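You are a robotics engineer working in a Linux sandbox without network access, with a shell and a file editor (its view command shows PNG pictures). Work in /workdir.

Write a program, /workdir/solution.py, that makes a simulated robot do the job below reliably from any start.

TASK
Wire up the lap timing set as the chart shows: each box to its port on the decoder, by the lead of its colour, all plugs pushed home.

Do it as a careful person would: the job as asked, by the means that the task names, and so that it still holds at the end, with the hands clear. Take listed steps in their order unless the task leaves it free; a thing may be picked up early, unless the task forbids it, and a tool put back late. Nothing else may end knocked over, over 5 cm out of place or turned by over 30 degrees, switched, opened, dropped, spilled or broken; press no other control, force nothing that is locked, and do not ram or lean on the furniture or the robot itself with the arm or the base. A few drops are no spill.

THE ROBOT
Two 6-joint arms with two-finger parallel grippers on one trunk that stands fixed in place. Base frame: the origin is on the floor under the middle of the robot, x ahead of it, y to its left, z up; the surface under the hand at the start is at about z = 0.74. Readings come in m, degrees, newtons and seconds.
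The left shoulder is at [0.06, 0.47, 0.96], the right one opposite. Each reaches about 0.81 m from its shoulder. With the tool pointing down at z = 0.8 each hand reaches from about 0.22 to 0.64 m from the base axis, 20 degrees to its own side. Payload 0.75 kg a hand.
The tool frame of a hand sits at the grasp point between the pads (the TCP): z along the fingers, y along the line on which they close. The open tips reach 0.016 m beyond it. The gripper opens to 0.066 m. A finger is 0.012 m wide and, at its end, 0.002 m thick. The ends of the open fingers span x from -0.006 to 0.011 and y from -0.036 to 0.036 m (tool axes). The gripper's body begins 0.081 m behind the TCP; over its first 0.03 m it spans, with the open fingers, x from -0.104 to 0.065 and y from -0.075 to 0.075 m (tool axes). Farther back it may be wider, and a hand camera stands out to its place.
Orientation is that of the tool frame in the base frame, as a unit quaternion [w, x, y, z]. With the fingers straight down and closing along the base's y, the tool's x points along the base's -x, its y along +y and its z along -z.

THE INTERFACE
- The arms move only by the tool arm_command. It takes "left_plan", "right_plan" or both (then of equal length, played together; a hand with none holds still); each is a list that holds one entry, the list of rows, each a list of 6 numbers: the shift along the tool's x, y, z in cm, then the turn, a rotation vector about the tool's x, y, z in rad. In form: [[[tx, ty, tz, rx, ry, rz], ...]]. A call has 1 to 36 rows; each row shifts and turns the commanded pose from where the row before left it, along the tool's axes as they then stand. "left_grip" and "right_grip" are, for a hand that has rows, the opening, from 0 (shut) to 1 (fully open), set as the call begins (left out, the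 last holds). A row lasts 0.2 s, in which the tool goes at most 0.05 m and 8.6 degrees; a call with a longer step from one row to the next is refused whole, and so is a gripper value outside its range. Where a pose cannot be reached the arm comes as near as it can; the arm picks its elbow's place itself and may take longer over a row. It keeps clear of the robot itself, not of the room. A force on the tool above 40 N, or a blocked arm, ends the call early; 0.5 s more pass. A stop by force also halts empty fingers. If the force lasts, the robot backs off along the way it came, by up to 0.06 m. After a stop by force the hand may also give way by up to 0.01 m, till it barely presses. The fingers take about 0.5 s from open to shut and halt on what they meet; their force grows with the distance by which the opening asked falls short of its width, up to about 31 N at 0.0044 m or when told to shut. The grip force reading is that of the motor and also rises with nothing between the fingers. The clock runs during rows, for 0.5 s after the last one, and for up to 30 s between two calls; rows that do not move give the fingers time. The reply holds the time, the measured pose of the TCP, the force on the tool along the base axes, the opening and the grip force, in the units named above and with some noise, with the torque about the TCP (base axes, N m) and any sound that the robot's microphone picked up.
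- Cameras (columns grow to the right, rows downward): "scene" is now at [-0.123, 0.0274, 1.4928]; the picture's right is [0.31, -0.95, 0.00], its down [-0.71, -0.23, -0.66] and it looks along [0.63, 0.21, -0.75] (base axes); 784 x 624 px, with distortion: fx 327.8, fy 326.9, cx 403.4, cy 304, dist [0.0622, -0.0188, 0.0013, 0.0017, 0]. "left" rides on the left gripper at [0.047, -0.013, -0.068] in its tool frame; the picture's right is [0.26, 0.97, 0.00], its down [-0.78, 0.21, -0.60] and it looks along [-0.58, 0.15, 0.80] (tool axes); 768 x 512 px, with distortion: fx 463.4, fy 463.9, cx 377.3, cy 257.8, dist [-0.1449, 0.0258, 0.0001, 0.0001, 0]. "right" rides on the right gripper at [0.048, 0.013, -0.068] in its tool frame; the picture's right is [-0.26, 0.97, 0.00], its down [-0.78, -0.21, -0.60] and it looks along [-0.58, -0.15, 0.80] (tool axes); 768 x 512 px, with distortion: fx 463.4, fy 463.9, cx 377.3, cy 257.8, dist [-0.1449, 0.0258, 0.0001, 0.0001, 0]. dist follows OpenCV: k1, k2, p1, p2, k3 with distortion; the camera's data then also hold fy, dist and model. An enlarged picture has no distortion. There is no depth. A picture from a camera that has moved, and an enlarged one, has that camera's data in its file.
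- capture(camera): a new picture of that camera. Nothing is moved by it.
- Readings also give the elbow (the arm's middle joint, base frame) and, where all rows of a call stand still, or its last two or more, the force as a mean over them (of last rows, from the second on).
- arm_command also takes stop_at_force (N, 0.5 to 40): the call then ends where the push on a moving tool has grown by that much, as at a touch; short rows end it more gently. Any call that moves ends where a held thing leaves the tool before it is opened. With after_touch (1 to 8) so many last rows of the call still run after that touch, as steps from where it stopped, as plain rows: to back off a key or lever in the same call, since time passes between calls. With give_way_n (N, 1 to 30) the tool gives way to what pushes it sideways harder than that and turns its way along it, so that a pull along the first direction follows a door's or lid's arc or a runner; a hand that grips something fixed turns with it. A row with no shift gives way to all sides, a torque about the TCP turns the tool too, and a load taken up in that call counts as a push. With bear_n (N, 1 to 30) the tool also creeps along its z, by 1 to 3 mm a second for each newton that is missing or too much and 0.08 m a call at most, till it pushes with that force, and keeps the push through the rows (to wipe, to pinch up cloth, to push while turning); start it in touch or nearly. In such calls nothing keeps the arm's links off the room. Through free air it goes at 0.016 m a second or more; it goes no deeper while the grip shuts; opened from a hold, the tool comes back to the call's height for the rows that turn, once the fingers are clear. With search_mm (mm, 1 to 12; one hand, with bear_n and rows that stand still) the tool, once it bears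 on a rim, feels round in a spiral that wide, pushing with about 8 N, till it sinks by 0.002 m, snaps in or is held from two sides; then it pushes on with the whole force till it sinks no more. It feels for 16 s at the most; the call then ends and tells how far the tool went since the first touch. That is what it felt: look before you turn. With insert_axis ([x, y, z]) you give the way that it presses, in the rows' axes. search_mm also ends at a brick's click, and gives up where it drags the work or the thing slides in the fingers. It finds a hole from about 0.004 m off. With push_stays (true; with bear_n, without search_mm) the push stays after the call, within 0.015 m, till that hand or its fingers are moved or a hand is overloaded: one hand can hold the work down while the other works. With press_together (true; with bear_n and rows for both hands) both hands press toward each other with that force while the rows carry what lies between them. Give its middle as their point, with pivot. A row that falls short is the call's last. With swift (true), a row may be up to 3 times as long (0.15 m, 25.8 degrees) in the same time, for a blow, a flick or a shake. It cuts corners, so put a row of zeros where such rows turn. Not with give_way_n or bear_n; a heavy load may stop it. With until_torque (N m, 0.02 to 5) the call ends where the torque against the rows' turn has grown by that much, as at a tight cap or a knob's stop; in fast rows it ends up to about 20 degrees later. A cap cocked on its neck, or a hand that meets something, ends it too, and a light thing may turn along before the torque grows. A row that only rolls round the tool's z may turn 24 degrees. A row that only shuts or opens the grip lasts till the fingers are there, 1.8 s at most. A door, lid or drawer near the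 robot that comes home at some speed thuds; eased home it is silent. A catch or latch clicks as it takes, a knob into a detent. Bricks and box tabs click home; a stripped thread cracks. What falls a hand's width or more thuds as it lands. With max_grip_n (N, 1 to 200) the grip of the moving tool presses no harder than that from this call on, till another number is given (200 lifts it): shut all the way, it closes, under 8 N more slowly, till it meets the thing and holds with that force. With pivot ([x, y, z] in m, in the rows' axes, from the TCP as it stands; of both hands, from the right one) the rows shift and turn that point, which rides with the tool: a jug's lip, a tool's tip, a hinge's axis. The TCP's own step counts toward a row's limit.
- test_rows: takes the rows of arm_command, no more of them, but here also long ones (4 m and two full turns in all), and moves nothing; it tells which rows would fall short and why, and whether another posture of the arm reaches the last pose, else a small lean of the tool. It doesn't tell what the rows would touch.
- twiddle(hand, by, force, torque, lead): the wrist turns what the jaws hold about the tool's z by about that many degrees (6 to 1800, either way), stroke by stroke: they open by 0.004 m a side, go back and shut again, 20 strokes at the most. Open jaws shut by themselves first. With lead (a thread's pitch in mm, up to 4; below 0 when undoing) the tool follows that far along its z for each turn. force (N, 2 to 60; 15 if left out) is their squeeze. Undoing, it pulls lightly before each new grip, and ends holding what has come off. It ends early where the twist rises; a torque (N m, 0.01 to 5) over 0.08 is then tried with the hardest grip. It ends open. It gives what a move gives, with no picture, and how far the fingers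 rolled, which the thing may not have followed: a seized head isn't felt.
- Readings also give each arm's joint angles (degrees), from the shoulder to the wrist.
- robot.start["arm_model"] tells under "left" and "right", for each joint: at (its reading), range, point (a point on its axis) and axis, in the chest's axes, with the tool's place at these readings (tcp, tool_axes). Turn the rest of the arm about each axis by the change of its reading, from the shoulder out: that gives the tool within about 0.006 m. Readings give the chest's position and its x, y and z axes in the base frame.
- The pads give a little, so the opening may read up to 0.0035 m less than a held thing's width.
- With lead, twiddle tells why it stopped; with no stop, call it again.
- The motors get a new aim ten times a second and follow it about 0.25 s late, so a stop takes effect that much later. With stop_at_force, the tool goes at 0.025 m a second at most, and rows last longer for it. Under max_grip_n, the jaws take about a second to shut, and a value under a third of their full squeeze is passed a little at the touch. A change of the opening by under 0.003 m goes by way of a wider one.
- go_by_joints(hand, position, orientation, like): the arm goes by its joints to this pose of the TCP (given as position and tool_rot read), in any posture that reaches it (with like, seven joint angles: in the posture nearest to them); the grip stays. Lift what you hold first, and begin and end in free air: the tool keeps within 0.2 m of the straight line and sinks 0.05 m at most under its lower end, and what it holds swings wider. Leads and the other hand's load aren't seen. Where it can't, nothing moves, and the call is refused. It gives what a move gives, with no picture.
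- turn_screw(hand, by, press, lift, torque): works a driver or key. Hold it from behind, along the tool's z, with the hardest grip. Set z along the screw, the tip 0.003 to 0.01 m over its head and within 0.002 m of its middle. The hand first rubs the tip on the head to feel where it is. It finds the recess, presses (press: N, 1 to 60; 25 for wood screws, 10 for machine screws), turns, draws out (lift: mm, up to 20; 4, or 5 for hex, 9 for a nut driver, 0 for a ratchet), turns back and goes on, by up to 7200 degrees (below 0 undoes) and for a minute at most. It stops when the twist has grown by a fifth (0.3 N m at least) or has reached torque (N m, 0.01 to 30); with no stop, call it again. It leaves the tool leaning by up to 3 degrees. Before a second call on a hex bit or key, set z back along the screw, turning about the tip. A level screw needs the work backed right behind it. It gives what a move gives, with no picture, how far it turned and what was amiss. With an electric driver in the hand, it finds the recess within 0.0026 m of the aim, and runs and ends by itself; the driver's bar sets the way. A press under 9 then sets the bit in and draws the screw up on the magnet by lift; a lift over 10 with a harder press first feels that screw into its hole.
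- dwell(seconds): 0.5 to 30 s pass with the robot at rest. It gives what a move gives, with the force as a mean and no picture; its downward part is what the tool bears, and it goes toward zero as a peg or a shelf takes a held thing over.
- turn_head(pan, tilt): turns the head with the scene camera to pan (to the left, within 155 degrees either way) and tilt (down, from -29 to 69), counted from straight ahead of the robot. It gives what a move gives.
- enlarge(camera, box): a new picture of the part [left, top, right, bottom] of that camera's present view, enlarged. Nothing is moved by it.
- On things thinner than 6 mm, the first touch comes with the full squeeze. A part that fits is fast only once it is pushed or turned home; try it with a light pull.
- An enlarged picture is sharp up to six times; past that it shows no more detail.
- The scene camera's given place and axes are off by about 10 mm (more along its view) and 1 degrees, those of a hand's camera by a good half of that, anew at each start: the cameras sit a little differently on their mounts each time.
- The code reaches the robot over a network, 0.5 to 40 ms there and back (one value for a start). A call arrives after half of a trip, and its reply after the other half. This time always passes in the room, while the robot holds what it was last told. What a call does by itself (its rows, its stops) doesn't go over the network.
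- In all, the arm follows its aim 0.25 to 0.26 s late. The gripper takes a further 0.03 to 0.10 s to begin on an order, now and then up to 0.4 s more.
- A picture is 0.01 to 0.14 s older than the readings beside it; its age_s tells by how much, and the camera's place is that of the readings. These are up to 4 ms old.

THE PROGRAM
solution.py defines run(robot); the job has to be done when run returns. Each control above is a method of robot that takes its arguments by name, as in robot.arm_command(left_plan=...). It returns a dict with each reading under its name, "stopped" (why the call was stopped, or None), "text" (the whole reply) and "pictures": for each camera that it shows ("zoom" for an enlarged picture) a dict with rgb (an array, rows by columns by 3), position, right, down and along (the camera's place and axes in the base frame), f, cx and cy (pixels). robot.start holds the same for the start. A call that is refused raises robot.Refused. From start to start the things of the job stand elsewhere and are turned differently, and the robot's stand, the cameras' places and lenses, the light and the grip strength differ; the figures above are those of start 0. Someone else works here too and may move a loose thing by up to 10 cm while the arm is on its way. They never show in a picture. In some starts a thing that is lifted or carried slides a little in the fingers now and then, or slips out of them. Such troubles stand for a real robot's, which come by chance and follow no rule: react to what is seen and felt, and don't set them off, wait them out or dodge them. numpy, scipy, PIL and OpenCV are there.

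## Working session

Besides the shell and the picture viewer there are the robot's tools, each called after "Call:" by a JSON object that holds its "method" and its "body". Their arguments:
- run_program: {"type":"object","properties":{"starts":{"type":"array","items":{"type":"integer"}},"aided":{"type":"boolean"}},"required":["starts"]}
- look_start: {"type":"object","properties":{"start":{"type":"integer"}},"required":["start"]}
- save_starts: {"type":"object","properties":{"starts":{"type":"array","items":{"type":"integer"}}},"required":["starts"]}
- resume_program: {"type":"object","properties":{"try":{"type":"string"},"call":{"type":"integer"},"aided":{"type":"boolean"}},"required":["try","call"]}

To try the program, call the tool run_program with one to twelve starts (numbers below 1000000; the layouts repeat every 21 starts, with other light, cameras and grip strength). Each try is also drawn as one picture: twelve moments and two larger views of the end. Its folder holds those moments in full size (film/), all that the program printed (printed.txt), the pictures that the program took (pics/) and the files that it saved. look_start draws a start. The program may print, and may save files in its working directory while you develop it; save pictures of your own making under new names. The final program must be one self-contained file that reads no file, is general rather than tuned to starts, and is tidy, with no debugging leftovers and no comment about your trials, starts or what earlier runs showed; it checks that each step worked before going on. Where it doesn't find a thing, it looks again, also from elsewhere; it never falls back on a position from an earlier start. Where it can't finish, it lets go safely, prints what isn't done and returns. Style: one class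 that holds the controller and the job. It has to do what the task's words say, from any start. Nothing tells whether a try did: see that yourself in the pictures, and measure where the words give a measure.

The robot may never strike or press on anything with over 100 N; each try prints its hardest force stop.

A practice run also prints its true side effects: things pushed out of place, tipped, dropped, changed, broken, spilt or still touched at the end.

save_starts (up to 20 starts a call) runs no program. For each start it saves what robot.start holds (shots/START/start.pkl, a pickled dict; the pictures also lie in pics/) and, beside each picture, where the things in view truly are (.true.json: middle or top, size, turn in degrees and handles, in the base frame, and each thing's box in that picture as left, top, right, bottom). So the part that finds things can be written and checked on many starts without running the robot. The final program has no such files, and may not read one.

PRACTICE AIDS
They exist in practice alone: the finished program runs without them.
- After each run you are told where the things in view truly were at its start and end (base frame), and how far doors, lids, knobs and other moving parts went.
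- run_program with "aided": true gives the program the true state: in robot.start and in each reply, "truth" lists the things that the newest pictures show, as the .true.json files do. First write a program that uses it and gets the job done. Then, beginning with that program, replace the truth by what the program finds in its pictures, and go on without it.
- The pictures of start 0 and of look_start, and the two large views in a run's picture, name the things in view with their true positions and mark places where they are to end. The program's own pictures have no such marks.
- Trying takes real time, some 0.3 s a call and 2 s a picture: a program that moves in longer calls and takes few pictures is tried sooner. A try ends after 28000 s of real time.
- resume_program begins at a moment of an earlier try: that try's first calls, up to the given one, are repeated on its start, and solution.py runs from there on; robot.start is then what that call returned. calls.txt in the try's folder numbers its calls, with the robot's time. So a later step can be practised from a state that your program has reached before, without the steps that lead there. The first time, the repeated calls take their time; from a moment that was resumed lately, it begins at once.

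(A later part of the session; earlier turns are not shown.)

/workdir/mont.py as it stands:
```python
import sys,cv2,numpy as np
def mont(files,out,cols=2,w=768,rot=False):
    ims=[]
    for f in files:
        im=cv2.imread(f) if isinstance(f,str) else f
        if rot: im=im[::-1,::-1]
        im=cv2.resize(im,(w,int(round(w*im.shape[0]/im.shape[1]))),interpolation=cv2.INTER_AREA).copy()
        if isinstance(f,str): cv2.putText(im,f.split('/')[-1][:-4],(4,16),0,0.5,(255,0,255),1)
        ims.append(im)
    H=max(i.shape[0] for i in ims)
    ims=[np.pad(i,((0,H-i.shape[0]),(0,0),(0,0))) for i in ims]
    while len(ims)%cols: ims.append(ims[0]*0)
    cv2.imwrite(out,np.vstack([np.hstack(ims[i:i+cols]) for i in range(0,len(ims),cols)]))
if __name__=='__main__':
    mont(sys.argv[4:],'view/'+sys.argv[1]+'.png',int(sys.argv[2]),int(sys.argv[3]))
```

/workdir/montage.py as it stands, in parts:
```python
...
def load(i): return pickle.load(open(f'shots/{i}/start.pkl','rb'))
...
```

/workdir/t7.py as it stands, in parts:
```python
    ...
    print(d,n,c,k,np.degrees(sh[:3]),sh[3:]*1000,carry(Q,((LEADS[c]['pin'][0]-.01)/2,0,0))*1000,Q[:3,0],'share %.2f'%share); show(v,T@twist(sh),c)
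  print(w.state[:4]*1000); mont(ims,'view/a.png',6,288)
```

Call:
{"method": "run_program", "body": {"starts": [0,1], "aided": true}}

```text
start 0: the program ran to its end; ended at 378 s after 262 calls; force stops 4, the hardest at 57 N; side effects: tm horn lead b is still touched; picture: runs/010_start0/film.png
truly, at the start (base frame, m): yellow lead middle [0.354, 0.204, 0.743]; yellow plug middle [0.48, 0.197, 0.747], turned -108.0 degrees; yellow plug middle [0.46, 0.136, 0.747], turned -108.0 degrees; red lead middle [0.273, 0.373, 0.742]; red plug middle [0.376, 0.428, 0.747], turned -78.0 degrees; red plug middle [0.389, 0.366, 0.747], turned -78.0 degrees; blue lead middle [0.282, -0.127, 0.743]; blue plug middle [0.383, -0.069, 0.746], turned -76.0 degrees; blue plug middle [0.399, -0.131, 0.746], turned -77.0 degrees; green lead middle [0.342, -0.228, 0.743]; green plug middle [0.449, -0.177, 0.747], turned -79.0 degrees; green plug middle [0.46, -0.239, 0.747], turned -80.0 degrees; white lead middle [0.344, 0.011, 0.743]; white plug middle [0.444, 0.075, 0.747], turned -73.0 degrees; white plug middle [0.462, 0.014, 0.747], turned -73.0 degrees
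truly, at the end (base frame, m): yellow lead middle [0.392, 0.207, 0.753]; yellow plug middle [0.481, 0.356, 0.747], turned -39.0 degrees; yellow plug middle [0.525, 0.15, 0.785], turned -90.0 degrees; red lead middle [0.372, 0.211, 0.752]; red plug middle [0.515, 0.284, 0.785], turned -88.0 degrees; red plug middle [0.439, 0.094, 0.747], turned -114.0 degrees; blue lead middle [0.37, -0.174, 0.755]; blue plug middle [0.419, -0.073, 0.746], turned -49.0 degrees; blue plug middle [0.512, -0.168, 0.786], turned -83.0 degrees; green lead middle [0.356, -0.266, 0.751]; green plug middle [0.404, -0.18, 0.747], turned -63.0 degrees; green plug middle [0.517, -0.268, 0.785], turned -90.0 degrees; white lead middle [0.343, -0.24, 0.753]; white plug middle [0.41, -0.046, 0.749], turned -6.0 degrees; white plug middle [0.433, -0.354, 0.786], turned -83.0 degrees
green lead, decoder end: the green plug does not sit properly in the fingers
yellow lead, box end: a cable hangs on the yellow plug
red lead, decoder end: a cable hangs on the red plug
red lead, box end: a cable hangs on the red plug
red lead, decoder end: a cable hangs on the red plug
white lead, box end: the right arm stopped in row 5 (right hand): the force on the tool passed its limit at 57 N (the readings are from after the stop); the commanded pose is now the measured one
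   super().work(plug,port,hand); s.brief.append(f"{n}:{port[0][0]}{port[1][0]}{(hand or 'shift')[0].upper()}{'' if port not in s.open_ports else '!'}{''.join('+'+e for e in s.events)}")
    ~~~~~~~~~~~~^^^^^^^^^^^^^^^^
  File "core", line 1083, in work
  File "core", line 1056, in recover
  File "core", line 1002, in lay
  File "core", line 729, in move
  File "/workdir/dev.py", line 29, in drive
    try: super().drive(hand,goals,**o)
         ~~~~~~~~~~~~~^^^^^^^^^^^^^^^^
  File "core", line 705, in drive
dev.Setback: the right arm stopped in row 2 (right hand): the force on the tool passed its limit at 48 N (the readings are from after the stop); the commanded pose is now the measured one

38:ydL 62:gbR 85:bbR 107:gdR! 126:ybL!+hook 148:rdL!+hook 171:rbL!+hook 192:rdL!+hook 213:rbL | calls 262 cpu 42

start 1: the program ran to its end; ended at 903 s after 615 calls; force stops 19, the hardest at 40 N; side effects: none; picture: runs/010_start1/film.png
truly, at the start (base frame, m): yellow lead middle [0.338, 0.115, 0.743]; yellow plug middle [0.434, 0.197, 0.747], turned -64.0 degrees; yellow plug middle [0.462, 0.139, 0.747], turned -64.0 degrees; red lead middle [0.341, 0.308, 0.743]; red plug middle [0.439, 0.372, 0.747], turned -73.0 degrees; red plug middle [0.457, 0.311, 0.747], turned -73.0 degrees; blue lead middle [0.347, -0.282, 0.743]; blue plug middle [0.448, -0.236, 0.746], turned -72.0 degrees; blue plug middle [0.467, -0.297, 0.746], turned -72.0 degrees; green lead middle [0.254, -0.375, 0.74]; green plug middle [0.37, -0.359, 0.747], turned -97.0 degrees; green plug middle [0.363, -0.42, 0.747], turned -97.0 degrees; white lead middle [0.342, -0.128, 0.743]; white plug middle [0.449, -0.078, 0.747], turned -81.0 degrees; white plug middle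 [0.46, -0.141, 0.747], turned -81.0 degrees
truly, at the end (base frame, m): yellow lead middle [0.393, 0.052, 0.758]; yellow plug middle [0.525, 0.05, 0.785], turned -89.0 degrees; yellow plug middle [0.413, 0.075, 0.747], turned 67.0 degrees; red lead middle [0.407, 0.102, 0.76]; red plug middle [0.515, 0.185, 0.785], turned -90.0 degrees; red plug middle [0.514, 0.0, 0.786], turned -90.0 degrees; blue lead middle [0.41, -0.157, 0.758]; blue plug middle [0.514, -0.05, 0.785], turned -89.0 degrees; blue plug middle [0.514, -0.265, 0.785], turned -90.0 degrees; green lead middle [0.416, -0.232, 0.757]; green plug middle [0.517, -0.1, 0.785], turned -90.0 degrees; green plug middle [0.517, -0.368, 0.785], turned -91.0 degrees; white lead middle [0.385, -0.271, 0.753]; white plug middle [0.517, -0.15, 0.785], turned -90.0 degrees; white plug middle [0.435, -0.451, 0.749], turned -121.0 degrees
blue lead, box end: a cable hangs on the blue plug
yellow lead, decoder end: the yellow plug does not go into its port
yellow lead, box end: a cable hangs on the yellow plug
yellow lead, box end: a cable hangs on the yellow plug
red lead, decoder end: the red plug does not go into its port
red lead, decoder end: the red plug does not go into its port
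white lead, box end: a cable hangs on the white plug
white lead, decoder end: the white plug is not where it was seen
white lead, box end: a cable hangs on the white plug
yellow lead, decoder end: the yellow plug does not go into its port
red lead, decoder end: a cable hangs on the red plug
white lead, box end: a cable hangs on the white plug
white lead, box end: the white plug does not sit properly in the fingers
white lead, box end: a cable hangs on the white plug
yellow lead, box end: the yellow plug lies out of the left hand's reach
white lead, box end: a cable hangs on the white plug
Not done: the yellow lead is not plugged into the box.
Not done: the white lead is not plugged into the box.
40:bbR!+hook 62:ydL!+hook+miss+miss+miss 108:ybL!+hook 128:gbR 149:bdR 172:ybL!+hook+hook 195:bbR 217:rdL!+hook+miss+miss+miss 262:rbL 283:gdR 305:rdL!+miss+miss+miss 344:wbR!+hook+hook 368:wdR! 379:wdR 401:wbR!+hook+hook 424:ydL!+miss+miss+miss 463:rdL!+hook 485:wbR!+hook 506:rdR 526:wbR! 546:ydL 567:wbR!+hook 589:ybS! 597:wbR!+hook | calls 615 cpu 93
```

```bash
cd /workdir && cut -c1-190 runs/010_start0/trace.txt | head -130
```

```text
1     drive l [ 340  470 1000] err [-0.2 -0.5  2. ] rot 1.1 q [ 15 -35 142 148 -43  53] dq [ 1.2  0.5 -0.8] F [-9.4, 2.7, -5.7] 
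2     drive r [ 340 -470 1000] err [1.1 2.1 0.5] rot 1.1 q [ 15 -35 142 148 -43  54] dq [0.4 0.9 0.2] F [-8.8, -1.7, -6.2] 
8     drive l [426 252 885] err [-0.3 -5.6 -0.8] rot 0.4 q [ 45  10 127 103 -30 110] dq [ 0.6 -0.  -0.1] F [-8.3, 9.3, 4.8] 
9   look marks 23
10     drive l [411 121 914] err [ 0.8  3.1 -2.6] rot 0.6 q [ 63  22 112  94 -50 125] dq [0.1 0.5 0.2] F [-4.2, 11.0, 3.0] 
11   look marks 37
12     drive l [414 341 914] err [-0.3 -2.4 -0. ] rot 0.8 q [ 43   4 141  80 -48 141] dq [0.1 0.4 0.5] F [8.6, -10.4, -7.1] 
13   look marks 20
14     drive l [434 284 878] err [-1.5 -2.9  0.3] rot 0.6 q [ 21   9 141 151  28  17] dq [-0.9 -0.3  1.1] F [3.2, -1.5, 5.9] 
15   look marks 28
16     drive l [434 201 875] err [-1.2  0.9 -0.6] rot 0.4 q [ 54  23 111 112 -51 120] dq [0.1 0.5 0. ] F [-5.5, 10.6, 3.0] 
17   look marks 27
18     drive l [473 382 833] err [-0.6 -1.  -2.6] rot 0.9 q [ 21  16 131  76 -19 128] dq [ 0.7  0.5 -0.1] F [11.2, -5.5, -7.3] 
19   look marks 10
20     drive l [473 141 836] err [-3.2 -2.8  2.8] rot 0.3 q [ 47  28 106 110 -24  96] dq [ 1.  -0.2 -0.7] F [-7.7, 11.1, 3.7] 
21   look marks 23
22     drive l [ 340  470 1000] err [0.  3.  0.7] rot 1.2 q [ 14 -35 141 150 -43  51] dq [ 2.3  0.4 -2.2] F [11.4, -3.2, -1.9] 
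23     drive r [ 435 -156  884] err [1.4 1.4 2.5] rot 0.6 q [ 53  21 109 115 -39 103] dq [-0.3  0.   0.5] F [-8.9, -10.3, 3.3] 
24   look marks 25
25     drive r [415 -34 909] err [0.6 0.6 3.1] rot 0.3 q [ 67  35  88 106 -57 116] dq [ 0.3  0.2 -0.4] F [-5.9, -14.8, 2.7] 
26   look marks 22
27     drive r [ 412 -256  908] err [-0.  -1.7 -0.7] rot 0.2 q [ 55  14 127  97 -56 136] dq [-0.4  0.1  0.2] F [7.0, 10.8, -6.8] 
28   look marks 14
29     drive r [ 434 -114  869] err [-2.2  3.4  0.7] rot 0.8 q [ 60  35  90 124 -60 116] dq [-0.   0.5  0.4] F [-7.0, -15.2, 1.7] 
30   look marks 25
31     drive r [ 473 -294  831] err [ 0.2  1.6 -0.5] rot 0.4 q [ 35  21 121 102 -27 118] dq [ 0.8  0.2 -0.5] F [10.3, 8.3, -6.5] 
32   look marks 16
33     drive r [476 -53 833] err [-2.6 -0.1 -0.3] rot 0.4 q [ 54  39  85 128 -34  87] dq [ 0.4  0.1 -0.2] F [-9.1, -15.0, 3.0] 
34   look marks 22
35     drive r [ 340 -470 1000] err [ 3.7 -0.8  2.3] rot 1.4 q [ 14 -35 141 149 -42  52] dq [ 1.9  1.3 -1.7] F [11.2, 2.7, 2.8] 
35 RACK [532.3  46.6 783.9] -0.12483624054759894 {'left': 2, 'right': 2} [array([-0.1,  0.2,  0.1,  0.8, -1.3,  0.3]), array([ 0.8, -0.1,  0.3, -2.1, -1.6, -2.3])]
38 SURVEY [33, 11, 14] r(383,426,16|1.4) r(396,363,12|1.4) y(476,195,-12|1.4) y(456,135,-16|1.4) w(448,72,16|1.4) w(467,11,16|1.4) b(388,-71,12|1.4) b(404,-133,8|1.4) g(452,-179,8|1.4) g(462
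38 JOB ('yellow', 'decoder') left [456.  135.6] -16
39     drive l [445 133 842] err [-1.2  1.5 -5.3] rot 0.9 q [ 48  26 110 114 -20  89] dq [ 1.2  0.4 -1.3] F [1.0, -2.6, 6.5] 
40   look marks 23
40   spot [453.6 135.9 745.2] yaw -18 pitch -2 TRUTH err [ 3.1 -3.2 -2.2] yaw -18 tilt 90
41     drive l [441 134 790] err [-1.  -2.3 -0.3] rot 0.6 q [ 48  32 111  93 -17 109] dq [ 1.8  0.3 -2. ] F [-0.2, -1.8, 4.2] 
42   look marks 0
42   spot [453.5 136.3 745.4] yaw -18 pitch -1 TRUTH err [ 3.  -2.9 -1.8] yaw -18 tilt 90
43     drive l [441 135 769] err [-4.2  0.2 -1.6] rot 0.7 q [ 48  35 111  81 -17 121] dq [-0.8  0.5  0.7] F [1.4, -1.3, 5.3] 
44     drive l [441 137 769] err [-3.1 -0.2 -2.1] rot 0.7 q [ 48  35 111  82 -17 120] dq [ 0.4  0.5 -0.3] F [-8.1, 7.8, 6.5] 
45     drive l [442 136 769] err [-1.  -0.4 -1. ] rot 0.6 q [ 48  35 111  83 -17 120] dq [ 0.8  0.4 -0.4] F [-4.7, 6.0, 6.7] 
46     drive l [440 135 755] err [-4.2 -2.6 -0.9] rot 0.9 q [ 48  37 110  78 -17 125] dq [ 1.5  0.7 -1.4] F [-6.0, 8.0, 7.9] 
47     drive l [442 135 756] err [-0.1 -0.  -3.3] rot 0.6 q [ 48  38 110  77 -17 126] dq [-0.1  0.5  0.2] F [-7.3, 10.0, 7.5] 
48   grip 0.0 0.0123
49     drive l [445 134 844] err [ -3.1  -0.4 -10.5] rot 0.9 q [ 48  26 110 112 -18  89] dq [-1.1  0.4  1.1] F [2.4, -2.9, -8.1] 
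50   look marks 23
50   held share 0.94 [ 0.  -0.4  0.1] [-0.5  0.   0.5] gap 0.0123 TRUTH err [ 1.7 -2.1 -2.1] yaw -18 tilt 89
51     drive l [453 141 805] err [-1.3 -0.9  2.1] rot 0.6 q [ 51  33 105 109 -31 109] dq [-0.4  0.4  0.6] F [-6.9, 10.7, 4.3] 
52   look marks 17
52   held share 0.92 [ 0.  -0.5 -0.1] [ 0. -0.  0.] gap 0.0123 TRUTH err [ 2.2 -2.4 -1.3] yaw 0 tilt 91
53     drive l [471 141 792] err [ 0.8 -1.1  1.4] rot 0.4 q [ 49  36 101 111 -30 106] dq [ 0.5 -0.1 -0.1] F [-9.4, 9.9, 6.1] 
54     drive l [472 140 793] err [-0.3  0.1 -0.8] rot 0.3 q [ 49  37 101 111 -30 106] dq [ 0.5 -0.  -0.2] F [-9.2, 8.6, 5.7] 
55     drive l [478 141 792] err [ 1.4 -0.1  0.9] rot 0.6 q [ 48  37 100 111 -30 105] dq [0.3 0.1 0.1] F [-10.0, 9.9, 5.4] 
56   push True tip [-0.7  0.3  0.9] -> [29.3  0.3 -2.2] [('snap', 'it sank and bears again, or is held from two ')]
57   grip 0.027 0.0275
58     drive l [485 140 824] err [-2.7 -0.6 -3. ] rot 0.4 q [ 48  34  98 121 -31  94] dq [-1.2  0.4  1.2] F [11.2, -10.8, -7.7] 
59     drive l [ 340  470 1000] err [0.2 1.2 5.4] rot 2.1 q [ 14 -36 142 149 -42  52] dq [ 1.4  1.6 -1.8] F [12.1, -3.2, 1.4] 
62 SURVEY [29, 11, 14] r(383,426,16|1.4) r(396,363,12|1.4) y(476,196,-12|1.4) w(448,72,16|1.4) w(467,11,16|1.4) b(388,-71,12|1.4) b(404,-133,8|1.4) g(452,-179,8|1.4) g(462,-242,4|1.4)
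62 JOB ('green', 'box') right [ 462.  -242.2] 4
63     drive r [ 452 -244  838] err [-1.4  2.8 -6.1] rot 0.9 q [ 39  20 122 104 -20 108] dq [ 0.5  0.6 -0.5] F [-2.6, 0.3, 4.5] 
64   look marks 8
64   spot [ 460.2 -242.5  745.6] yaw 10 pitch 2 TRUTH err [ 2.1 -3.2 -1.3] yaw 10 tilt 90
65     drive r [ 450 -248  787] err [-1.6  5.   0.5] rot 0.9 q [ 37  26 124  71 -17 137] dq [0.  0.7 0.2] F [-0.2, 0.2, 4.5] 
66   look marks 0
66   spot [ 460.7 -242.7  745.7] yaw 10 pitch -0 TRUTH err [ 2.7 -3.4 -1.3] yaw 10 tilt 90
67     drive r [ 450 -249  766] err [-3.4  2.6 -1. ] rot 0.8 q [ 37  30 124  62 -18 146] dq [0.1 0.7 0.3] F [-7.1, -5.3, 7.5] 
68     drive r [ 452 -250  767] err [-1.3  0.7 -1.1] rot 0.7 q [ 36  30 124  62 -18 146] dq [ 0.5  0.7 -0.2] F [-7.3, -2.5, 5.2] 
69     drive r [ 450 -250  751] err [-2.7  2.8 -0.7] rot 1.2 q [ 37  32 123  56 -18 152] dq [-0.4  1.3  0.5] F [-6.3, -6.6, 8.0] 
70   grip 0.0 0.0125
71     drive r [ 449 -242  842] err [-1.  -0.6 -6.1] rot 0.9 q [ 37  18 124 103 -14 104] dq [ 0.5  0.5 -0.3] F [-0.5, 2.0, -6.3] 
72   look marks 9
72   held share 0.81 [-0.  -3.6 -1.8] [1.1 0.1 0.3] gap 0.0125 TRUTH err [ 3.1 -1.5 -1.3] yaw 9 tilt 89
73     drive r [ 465 -272  804] err [-3.8  1.9  0.8] rot 1.2 q [ 33  23 122 104 -16 108] dq [-1.2  1.3  1.5] F [-9.4, -5.7, 5.7] 
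74   look marks 5
74   held share 0.88 [-0.   1.   0.3] [ 0.1  0.  -0.2] gap 0.0125 TRUTH err [ 2.9 -0.1 -1.3] yaw 1 tilt 86
75     drive r [ 482 -273  792] err [-1.7  3.8  0.4] rot 0.9 q [ 32  27 119  98 -16 113] dq [-0.5  0.6  1.1] F [-9.9, -4.0, 7.1] 
76     drive r [ 483 -275  792] err [ 0.6  3.8 -0.9] rot 1.0 q [ 32  27 118  97 -16 114] dq [-1.4  0.8  1.8] F [-9.6, -5.5, 6.2] 
77     drive r [ 483 -276  791] err [-0.1  2.8  0.4] rot 0.7 q [ 32  27 118  99 -16 111] dq [ 0.9  0.5 -0.5] F [11.5, 6.0, -9.1] 
78     drive r [ 489 -273  792] err [-0.4  2.8 -0.3] rot 0.8 q [ 32  28 117 101 -16 110] dq [0.4 0.2 0.5] F [-10.2, -5.4, 5.1] 
79   push True tip [-2.5  2.6 -0.4] -> [15.7  1.9 -3.1] [('snap', ' it sank and bears again, or is held from two')]
80   grip 0.027 0.0275
81     drive r [ 485 -271  824] err [-0.3 -0.2  0.4] rot 0.6 q [ 31  22 117 118 -17  92] dq [-2.2  0.7  2. ] F [12.2, 6.0, -7.9] 
82     drive r [ 340 -470 1000] err [-1.8 -1.7  8.7] rot 2.1 q [ 15 -37 142 148 -43  52] dq [ 1.   0.6 -1.3] F [11.4, 2.6, 2.0] 
85 SURVEY [29, 11, 11] r(383,426,16|1.4) r(396,363,8|1.4) y(476,196,-12|1.4) w(449,72,16|1.4) w(467,11,16|1.4) b(388,-71,12|1.4) b(404,-133,8|1.4) g(452,-179,12|1.4)
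85 JOB ('blue', 'box') right [ 404.  -133.2] 8
86     drive r [ 395 -135  838] err [-5.9  7.5 -0.5] rot 1.3 q [ 58  24 113 115 -31 106] dq [-0.5 -0.9  0.4] F [0.3, 1.0, 5.1] 
87   look marks 0
87   spot [ 402.1 -134.1  742.1] yaw 14 pitch -6 TRUTH err [ 2.6 -3.2 -3.9] yaw 14 tilt 89
88     drive r [ 392 -139  787] err [ 0.7 -1.3  1.9] rot 0.9 q [ 55  29 117  96 -25 123] dq [-0.2 -1.   0.1] F [1.3, 4.0, 3.4] 
89   look marks 0
89   spot [ 402.5 -133.6  743. ] yaw 13 pitch 2 TRUTH err [ 3.1 -2.7 -3. ] yaw 14 tilt 89
90     drive r [ 393 -139  766] err [ 2.  -2.6 -1.2] rot 0.8 q [ 55  33 116  91 -25 129] dq [ 0.3 -0.6 -0.5] F [-8.1, -8.5, 6.8] 
91     drive r [ 392 -138  765] err [ 0.5 -0.7  0.4] rot 0.8 q [ 55  33 116  90 -25 129] dq [-0.5 -0.5 -0. ] F [1.8, 2.3, -6.9] 
92     drive r [ 393 -140  752] err [ 2.  -1.7  2.3] rot 0.6 q [ 55  35 116  85 -25 134] dq [-0.9 -0.4  0.7] F [-3.2, -2.5, 6.5] 
93     drive r [ 392 -140  751] err [ 1.8 -1.8 -0.4] rot 0.6 q [ 55  36 116  85 -25 134] dq [-1.  -0.4  0.6] F [-7.2, -11.0, 7.6] 
94   grip 0.0 0.015
95     drive r [ 393 -138  840] err [-0.8 -0.3 -1.9] rot 0.4 q [ 55  22 116 111 -26 106] dq [-1.7 -0.   1.8] F [1.2, 1.9, -8.7] 
96   look marks 0
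96   held share 0.75 [ 0.  -1.7 -0. ] [0.8 0.3 0.9] gap 0.0147 TRUTH err [ 2.4 -1.7 -2.7] yaw 13 tilt 93
97     drive r [ 473 -169  805] err [ 5.1 -0.5  3.4] rot 0.6 q [ 45  32 103 124 -29  96] dq [ 0.1 -0.5 -0.3] F [-7.6, -6.6, 5.4] 
98   look marks 9
98   held share 0.72 [ 0.  -0.9 -0.1] [ 0.1  0.  -0.1] gap 0.0147 TRUTH err [ 2.5 -1.1 -2.6] yaw 0 tilt 90
99     drive r [ 491 -168  794] err [-2.  -0.5  0.4] rot 0.6 q [ 44  35 100 125 -28  94] dq [-1.6 -0.4  1.8] F [-11.5, -9.2, 4.7] 
100     drive r [ 498 -168  794] err [ 1.5 -0.3  1.4] rot 0.5 q [ 43  36  98 127 -28  91] dq [-0.6 -0.3  0.4] F [-11.4, -10.3, 4.0] 
101   push True tip [-0.4 -0.3  1.8] -> [ 9.3  2.  -0.9] [('snap', ' it sank and bears again, or is held from two')]
102   grip 0.027 0.0268
103     drive r [ 487 -165  827] err [-0.9  1.1  0.3] rot 0.3 q [ 44  31  99 134 -31  84] dq [ 0.4  0.2 -0.4] F [10.9, 10.3, -7.7] 
104     drive r [ 340 -470 1000] err [-1.   1.1  1.4] rot 1.8 q [ 15 -36 142 148 -42  54] dq [0.4 1.4 0.2] F [11.7, 2.8, 1.9] 
107 SURVEY [28, 11, 10] r(383,426,16|1.4) r(396,363,12|1.4) y(476,196,-12|1.4) w(449,72,16|1.4) w(466,11,12|1.4) b(389,-72,24|1.4) g(452,-179,12|1.4)
107 JOB ('green', 'decoder') right [ 452. -179.] 12
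108     drive r [ 443 -182  839] err [ 0.1 -1.3  2.4] rot 0.2 q [ 45  21 116 110 -20 100] dq [ 0.3 -0.1 -0.6] F [-0.2, 0.4, 4.7] 
109   look marks 12
109   spot [ 449.7 -179.8  746. ] yaw 7 pitch 1 TRUTH err [ 2.7 -3.6 -1. ] yaw 9 tilt 90
110     drive r [ 440 -184  787] err [-0.7  5.9 -0. ] rot 0.8 q [ 47  30 115  96 -23 121] dq [-0.7  0.1  0.6] F [-5.9, -9.0, 6.6] 
111   look marks 0
111   spot [ 450.1 -179.2  745.3] yaw 9 pitch 2 TRUTH err [ 3.1 -2.9 -1.6] yaw 9 tilt 90
112     drive r [ 440 -184  766] err [4.1 2.1 0.5] rot 0.5 q [ 46  34 115  86 -22 129] dq [-0.3 -0.2 -0.1] F [1.8, 2.7, 3.9] 
113     drive r [ 440 -184  766] err [ 0.4  0.2 -1.9] rot 0.5 q [ 46  34 115  86 -21 129] dq [ 0.3  0.2 -0.8] F [7.5, 7.8, -7.8] 
114     drive r [ 440 -185  752] err [-1.7 -0.1 -0.3] rot 0.6 q [ 46  35 116  81 -22 134] dq [-0.4  0.1 -0.1] F [0.6, 0.2, 4.9] 
115   grip 0.0 0.0123
116     drive r [ 380 -193  840] err [ 0.5  1.1 -0.7] rot 0.5 q [ 52  16 126 106 -26 112] dq [-0.2 -0.1 -0.2] F [-0.5, -1.8, -8.7] 
117   look marks 0
117   held share 0.54 [0. 0. 0.] [0. 0. 0.] gap 0.0123 TRUTH err [ 2.4 -1.  -1.3] yaw 9 tilt 90
118     drive r [ 330 -202  784] err [ 0.9 -1.9 33.2] rot 1.5 q [ 58  15 134  97 -28 128] dq [ 10.   -1.2 -12.3] F [0.0, 3.2, 4.8] 
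119     drive r [ 380 -194  764] err [ 4.8  1.5 29.3] rot 1.4 q [ 52  24 125  93 -24 126] dq [ 10.5  -0.7 -12.7] F [-7.6, -7.8, 7.2] 
120     drive r [ 380 -195  754] err [ 0.8 -4.7 24.3] rot 1.6 q [ 52  26 126  89 -24 131] dq [  9.6  -0.5 -11.4] F [1.2, 2.1, 4.6] 
121   grip 0.027 0.0275
122     drive r [ 356 -202  809] err [ 6.9  2.4 24.9] rot 1.1 q [ 54  15 128 108 -28 111] dq [  9.5  -1.6 -12. ] F [8.6, 8.9, -9.3] 
123     drive r [ 340 -470 1000] err [ 1.6 -0.7 23.8] rot 0.6 q [ 15 -36 137 151 -48  48] dq [ 3.8 -4.1 -5.7] F [0.2, 0.8, -7.1] 
```

```bash
cd /workdir && cat > tx.py <<'E'
import pickle,sys,re,collections,glob
C=collections.defaultdict(list)
for d in sys.argv[1:]:
    L=pickle.load(open(d+'/log.pkl','rb'))['log']
    for l in L:
        for line in l['rep']['text'].split('\n'):
            if not line.startswith(('left_','right_','chest','head ','time_s')) and l['call'] not in('capture','enlarge') and 'joints allow' not in line and 'since the first' not in line and 'stops so far' not in line:
                C[re.sub(r'[-\d.]+','#',line).replace('left','H').replace('right','H')].append((d[-2:],l['n'],line))
for k,v in C.items(): print(len(v),[(a,b) for a,b,_ in v[:12]],v[0][2])
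E
python3 tx.py runs/010_start0 runs/010_start1; cut -c1-190 runs/010_start0/trace.txt | sed -n 131,330p | grep -v "drive.*F \[.*\] $"
```

```text
12 [('t0', 56), ('t0', 79), ('t0', 101), ('t0', 229), ('t1', 143), ('t1', 166), ('t1', 211), ('t1', 277), ('t1', 299), ('t1', 395), ('t1', 520), ('t1', 561)] heard: snap
11 [('t0', 56), ('t0', 79), ('t0', 101), ('t0', 229), ('t1', 79), ('t1', 143), ('t1', 166), ('t1', 211), ('t1', 277), ('t1', 298), ('t1', 395)] stopped in row 3 (left hand): it sank and bears again, or is held from two sides; the commanded pose is now the measured one
1 [('t0', 118)] right hand out of reach, approached as far as the arm can: row 8 (row 8: the arm would meet the robot's body; short by 0.01 m and 0.0 degrees)
23 [('t0', 256), ('t0', 257), ('t0', 260), ('t0', 262), ('t1', 80), ('t1', 87), ('t1', 97), ('t1', 98), ('t1', 237), ('t1', 246), ('t1', 252), ('t1', 299)] stopped in row 3 (right hand): the force on the tool passed its limit at 40 N (the readings are from after the stop); the commanded pose is now the measured one
1 [('t1', 369)] right hand out of reach, approached as far as the arm can: row 12 (row 12: the arm can't take that pose from this posture; short by 0.031 m and 7.0 degrees)
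4 [('t1', 371), ('t1', 374), ('t1', 375), ('t1', 585)] right hand out of reach, approached as far as the arm can: row 12 (row 12: joint 4 at its end (1 is at the shoulder); short by 0.005 m and 2.0 degrees)
126 SURVEY [28, 11, 10] r(383,426,16|1.4) r(396,364,12|1.4) y(476,197,-12|1.4) w(449,73,16|1.4) w(466,11,12|1.4) b(413,-56,48|1.3) g(407,-182,24|1.4)
126 JOB ('yellow', 'box') left [476. 197.] -12
128   look marks 19
128   spot [473.5 197.3 745.6] yaw -18 pitch -1 TRUTH err [ 3.  -2.8 -1.5] yaw -18 tilt 90
130   look marks 11
130   spot [473.4 197.3 746.3] yaw -18 pitch -1 TRUTH err [ 2.9 -2.9 -0.9] yaw -18 tilt 90
135   grip 0.0 0.0125
137   look marks 23
137   held share 0.85 [-0.  -1.4  0.7] [-0.4  0.   0.2] gap 0.0125 TRUTH err [ 2.  -1.9 -1.4] yaw -17 tilt 92
139   look marks 0
139   held share 0.87 [ 0.  -1.5 -1.6] [ 0.  -0.1 -0.1] gap 0.0123 TRUTH err [ 2.8 -2.2 -0.5] yaw -2 tilt 93
139   HOOKED
143   grip 0.027 0.0273
148 SURVEY [28, 11, 10] r(383,426,16|1.4) y(441,406,24|1.4) r(397,364,12|1.4) w(449,73,16|1.4) w(466,11,12|1.4) b(413,-56,48|1.3) g(407,-182,24|1.4)
148 JOB ('red', 'decoder') left [398.  364.5] 12
150   look marks 4
150   spot [392.6 363.1 746.2] yaw 14 pitch -2 TRUTH err [ 3.6 -1.9 -0.8] yaw 14 tilt 90
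152   look marks 0
152   spot [392.9 362.6 746.7] yaw 14 pitch -0 TRUTH err [ 3.9 -2.4 -0.3] yaw 14 tilt 90
158   grip 0.0 0.0123
160   look marks 6
160   held share 0.83 [ 0.  -0.4 -0.2] [-0.1 -0.   0.3] gap 0.0123 TRUTH err [ 2.2 -2.3 -1. ] yaw 14 tilt 92
162   look marks 18
162   held share 0.70 [0.  0.8 0.1] [-0.   0.  -0.1] gap 0.0123 TRUTH err [ 2.1 -1.8 -1.3] yaw 0 tilt 91
162   HOOKED
166   grip 0.027 0.0273
171 SURVEY [28, 11, 10] r(388,408,84|1.4) y(418,364,44|1.4) r(437,93,-8|1.4) w(449,73,16|1.4) w(466,11,12|1.4) b(413,-56,48|1.3) g(407,-182,24|1.4)
171 JOB ('red', 'box') left [388.2 408.1] 84
173   look marks 5
173   spot [388.8 404.7 745.1] yaw 86 pitch -3 TRUTH err [ 3.8 -2.3 -1.9] yaw 86 tilt 90
175   look marks 0
175   spot [388.8 404.5 745.9] yaw 86 pitch -2 TRUTH err [ 3.8 -2.5 -1.1] yaw 86 tilt 90
179   grip 0.0 0.0125
181   look marks 5
181   held share 0.76 [-0.   1.   0.5] [ 0.1  0.  -0.1] gap 0.0125 TRUTH err [ 3.1 -2.4 -1.3] yaw 86 tilt 90
183   look marks 7
183   held share 0.85 [ 0.  -0.8  0.3] [ 0.  -0.   0.3] gap 0.0125 TRUTH err [ 2.2 -2.1 -1.6] yaw 0 tilt 93
183   HOOKED
187   grip 0.027 0.0264
192 SURVEY [28, 11, 10] y(425,356,36|1.4) r(444,268,-8|1.5) r(443,96,-32|1.4) w(449,72,16|1.4) w(466,11,12|1.4) b(413,-57,52|1.3) g(407,-183,24|1.4)
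192 JOB ('red', 'decoder') left [443.   96.8] -32
194   look marks 3
194   spot [440.7  98.3 745. ] yaw -34 pitch -2 TRUTH err [ 3.7 -2.7 -2. ] yaw -34 tilt 90
196   look marks 0
196   spot [440.4  98.6 745.4] yaw -34 pitch -3 TRUTH err [ 3.4 -2.4 -1.6] yaw -34 tilt 90
200   grip 0.0 0.0123
202   look marks 5
202   held share 0.87 [ 0.  -0.1  0.2] [ 0.6 -0.  -0.3] gap 0.0123 TRUTH err [ 3.3 -2.1 -1.1] yaw -35 tilt 90
204   look marks 23
204   held share 0.91 [ 0.  -1.4 -0.2] [-0.1 -0.   0.2] gap 0.0123 TRUTH err [ 2.5 -2.1 -1. ] yaw -1 tilt 93
204   HOOKED
208   grip 0.027 0.0275
213 SURVEY [28, 11, 10] y(420,342,48|1.4) r(460,262,16|1.4) r(440,89,-4|1.4) w(443,42,0|1.4) w(466,11,12|1.4) b(413,-57,48|1.3) g(407,-183,24|1.4)
213 JOB ('red', 'box') left [460.  262.7] 16
215   look marks 8
215   spot [455.4 261.7 745.6] yaw 11 pitch -2 TRUTH err [ 3.4 -2.3 -1.4] yaw 11 tilt 90
217   look marks 0
217   spot [455.4 261.6 745.7] yaw 11 pitch -2 TRUTH err [ 3.4 -2.4 -1.3] yaw 11 tilt 90
222   grip 0.0 0.0125
224   look marks 9
224   held share 0.90 [ 0.  -2.7 -0.5] [-0.9 -0.   0.4] gap 0.0125 TRUTH err [ 2.9 -2.2 -1. ] yaw 9 tilt 90
226   look marks 7
226   held share 0.85 [ 0.  -0.5  0.2] [ 0.1  0.  -0. ] gap 0.0125 TRUTH err [ 2.5 -1.5 -0.5] yaw 0 tilt 89
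229   push True tip [-1.9 -0.7  0.3] -> [ 9.2  0.6 -1.6] [('snap', 'it sank and bears again, or is held from two ')]
230   grip 0.027 0.0275
235 SURVEY [26, 8, 10] y(481,348,48|1.4) r(445,89,-20|1.4) w(443,42,0|1.4) w(466,11,12|1.4) b(412,-57,48|1.3) g(407,-183,24|1.4)
235 JOB ('white', 'box') right [466.   11.4] 12
237   look marks 4
237   spot [464.7  11.2 745. ] yaw 17 pitch 5 TRUTH err [ 4.6 -2.3 -1.8] yaw 17 tilt 90
239   look marks 0
239   spot [464.8  11.1 745.5] yaw 17 pitch 3 TRUTH err [ 4.7 -2.3 -1.4] yaw 17 tilt 90
246   grip 0.0 0.0123
248   look marks 24
248   held share 0.86 [ 0.  -0.4 -1.5] [2.2 0.3 1.1] gap 0.0123 TRUTH err [ 4.8 -0.9 -2. ] yaw 17 tilt 90
250   look marks 7
250   held share 0.84 [0.  4.  1.2] [ 0.6  0.4 -1.5] gap 0.0123 TRUTH err [ 4.3  0.  -2.9] yaw 0 tilt 86
257   push False tip [-14.4  -3.9 -11.4] -> [ 27.5  -5.9 -15.9] [(None, ' the force on the tool passed its limit at 40'), (None, ' the force on the tool passed its limit at 45')]
259   look marks 0
259   held share 0.55 [ 0.  20.7 -0.7] [-8.4  0.4 -3.5] gap 0.0123 TRUTH err [ 5.2  0.2 -6.5] yaw -7 tilt 60
260     drive r [ 483 -367  789] err [-25.2   1.  -33.2] rot 11.5 q [ 25  33 136  35 -39 166] dq [ 5.6  9.4 -7.4] F [-4.4, -0.6, 6.4] stopped in row 5 (right hand): the force on the tool pas
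262     drive r [ 422 -370  763] err [ 6.2  1.3 20.1] rot 2.5 q [ 28  33 146  29 -60 174] dq [0.7 1.9 0. ] F [-5.8, 2.2, 8.0] stopped in row 2 (right hand): the force on the tool passed its 
262 Traceback (most recent call last):
  File "core", line 1074, in work
  File "core", line 1028, in plug_in
  File "core", line 729, in move
  File "/workdir/dev.py", line 29, in drive
    try: super().drive(hand,goals,**o)
         ~~~~~~~~~~~~~^^^^^^^^^^^^^^^^
  File "core", line 705, in drive
dev.Setback: the right arm stopped in row 5 (right hand): the force on the tool passed its limit at 57 N (the readings are from after the stop); the commanded pose is now the measured one

During handling of the above exception, another exception occurred:

Traceback (most recent call last):
  File "/workdir/dev.py", line 67, in go
    try: (what or Dev.run)(s)
         ~~~~~~~~~~~~~~~~~^^^
  File "core", line 1096, in run
  File "/workdir/dev.py", line 62, in work
    super().work(plug,port,hand); s.brief.append(f"{n}:{port[0][0]}{port[1][0]}{(hand or 'shift')[0].upper()}{'' if port not in s.open_ports else '!'}{''.join('+'+e for e in s.events)}")
    ~~~~~~~~~~~~^^^^^^^^^^^^^^^^
  File "core", line 1083, in work
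  File "core", line 1056, in recover
  File "core", line 1002, in lay
  File "core", line 729, in move
  File "/workdir/dev.py", line 29, in drive
    try: super().drive(hand,goals,**o)
         ~~~~~~~~~~~~~^^^^^^^^^^^^^^^^
  File "core", line 705, in drive
dev.Setback: the right arm stopped in row 2 (right hand): the force on the tool passed its limit at 48 N (the readings are from after the stop); the commanded pose is now the measured one

262 BRIEF 38:ydL 62:gbR 85:bbR 107:gdR! 126:ybL!+hook 148:rdL!+hook 171:rbL!+hook 192:rdL!+hook 213:rbL
```

```bash
cd /workdir && cat > vv.py <<'E'
# python3 vv.py run cols width n n n ...  -> view/a.png ; a "run:n" item switches run
import sys,cv2,glob,numpy as np
from mont import mont
run,cols,w=sys.argv[1],int(sys.argv[2]),int(sys.argv[3]); ims=[]
for a in sys.argv[4:]:
    if ':' in a: run,a=a.split(':')
    r,s=run.split('_'); im=cv2.imread(f'runs/{int(r):03d}_start{s}/v{int(a):03d}.jpg'); im=((im/255.)**.8*255).astype(np.uint8)
    cv2.putText(im,f'{run}:{a}',(5,28),0,1,(255,0,255),2); ims.append(im)
mont(ims,'view/a.png',cols,w)
E
python3 vv.py 10_0 3 520 111 117 139 162 183 204 248 250 259; sed -n 1,400p runs/010_start0/trace.txt | grep -E "^(249|25[0-9]) " | cut -c1-200
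```

```text
249     drive r [ 462 -358  804] err [ 3.5 -0.5 11.8] rot 1.4 q [ 20  17 129  96 -11 104] dq [ 23.5   0.4 -24.7] F [1.0, 1.4, 2.5] 
250   look marks 7
250   held share 0.84 [0.  4.  1.2] [ 0.6  0.4 -1.5] gap 0.0123 TRUTH err [ 4.3  0.  -2.9] yaw 0 tilt 86
251     drive r [ 477 -360  790] err [-6.4 -2.7  1.1] rot 3.3 q [ 21  22 129  68 -14 133] dq [ 14.1   2.5 -15.6] F [1.8, 0.7, 4.1] 
252     drive r [ 489 -356  802] err [-7.8  0.2 -5.7] rot 4.0 q [ 21  23 127  67 -13 134] dq [ 13.3   2.6 -14.7] F [-9.2, -1.9, 5.7] 
253     drive r [ 491 -356  802] err [-10.3  -2.8  -8. ] rot 4.5 q [ 20  23 127  68 -13 133] dq [ 14.    2.7 -15.2] F [1.8, 0.9, 3.4] 
254     drive r [ 491 -356  802] err [-12.6  -1.7  -9.4] rot 4.8 q [ 21  23 128  67 -14 134] dq [ 13.2   2.5 -14.7] F [3.9, -0.1, 3.6] 
255     drive r [ 484 -360  790] err [-11.2  -2.3  -7.2] rot 4.5 q [ 20  24 128  71 -13 130] dq [ 15.7   2.5 -16.9] F [-0.2, 0.4, 4.4] 
257   push False tip [-14.4  -3.9 -11.4] -> [ 27.5  -5.9 -15.9] [(None, ' the force on the tool passed its limit at 40'), (None, ' the force on the tool passed its limit at 45')]
258     drive r [ 460 -360  790] err [ -9.9  -5.2 -31.6] rot 4.4 q [ 22  27 132  51 -18 152] dq [-0.5 -0.1 -0.4] F [10.6, 3.6, -9.4] 
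259   look marks 0
259   held share 0.55 [ 0.  20.7 -0.7] [-8.4  0.4 -3.5] gap 0.0123 TRUTH err [ 5.2  0.2 -6.5] yaw -7 tilt 60
```

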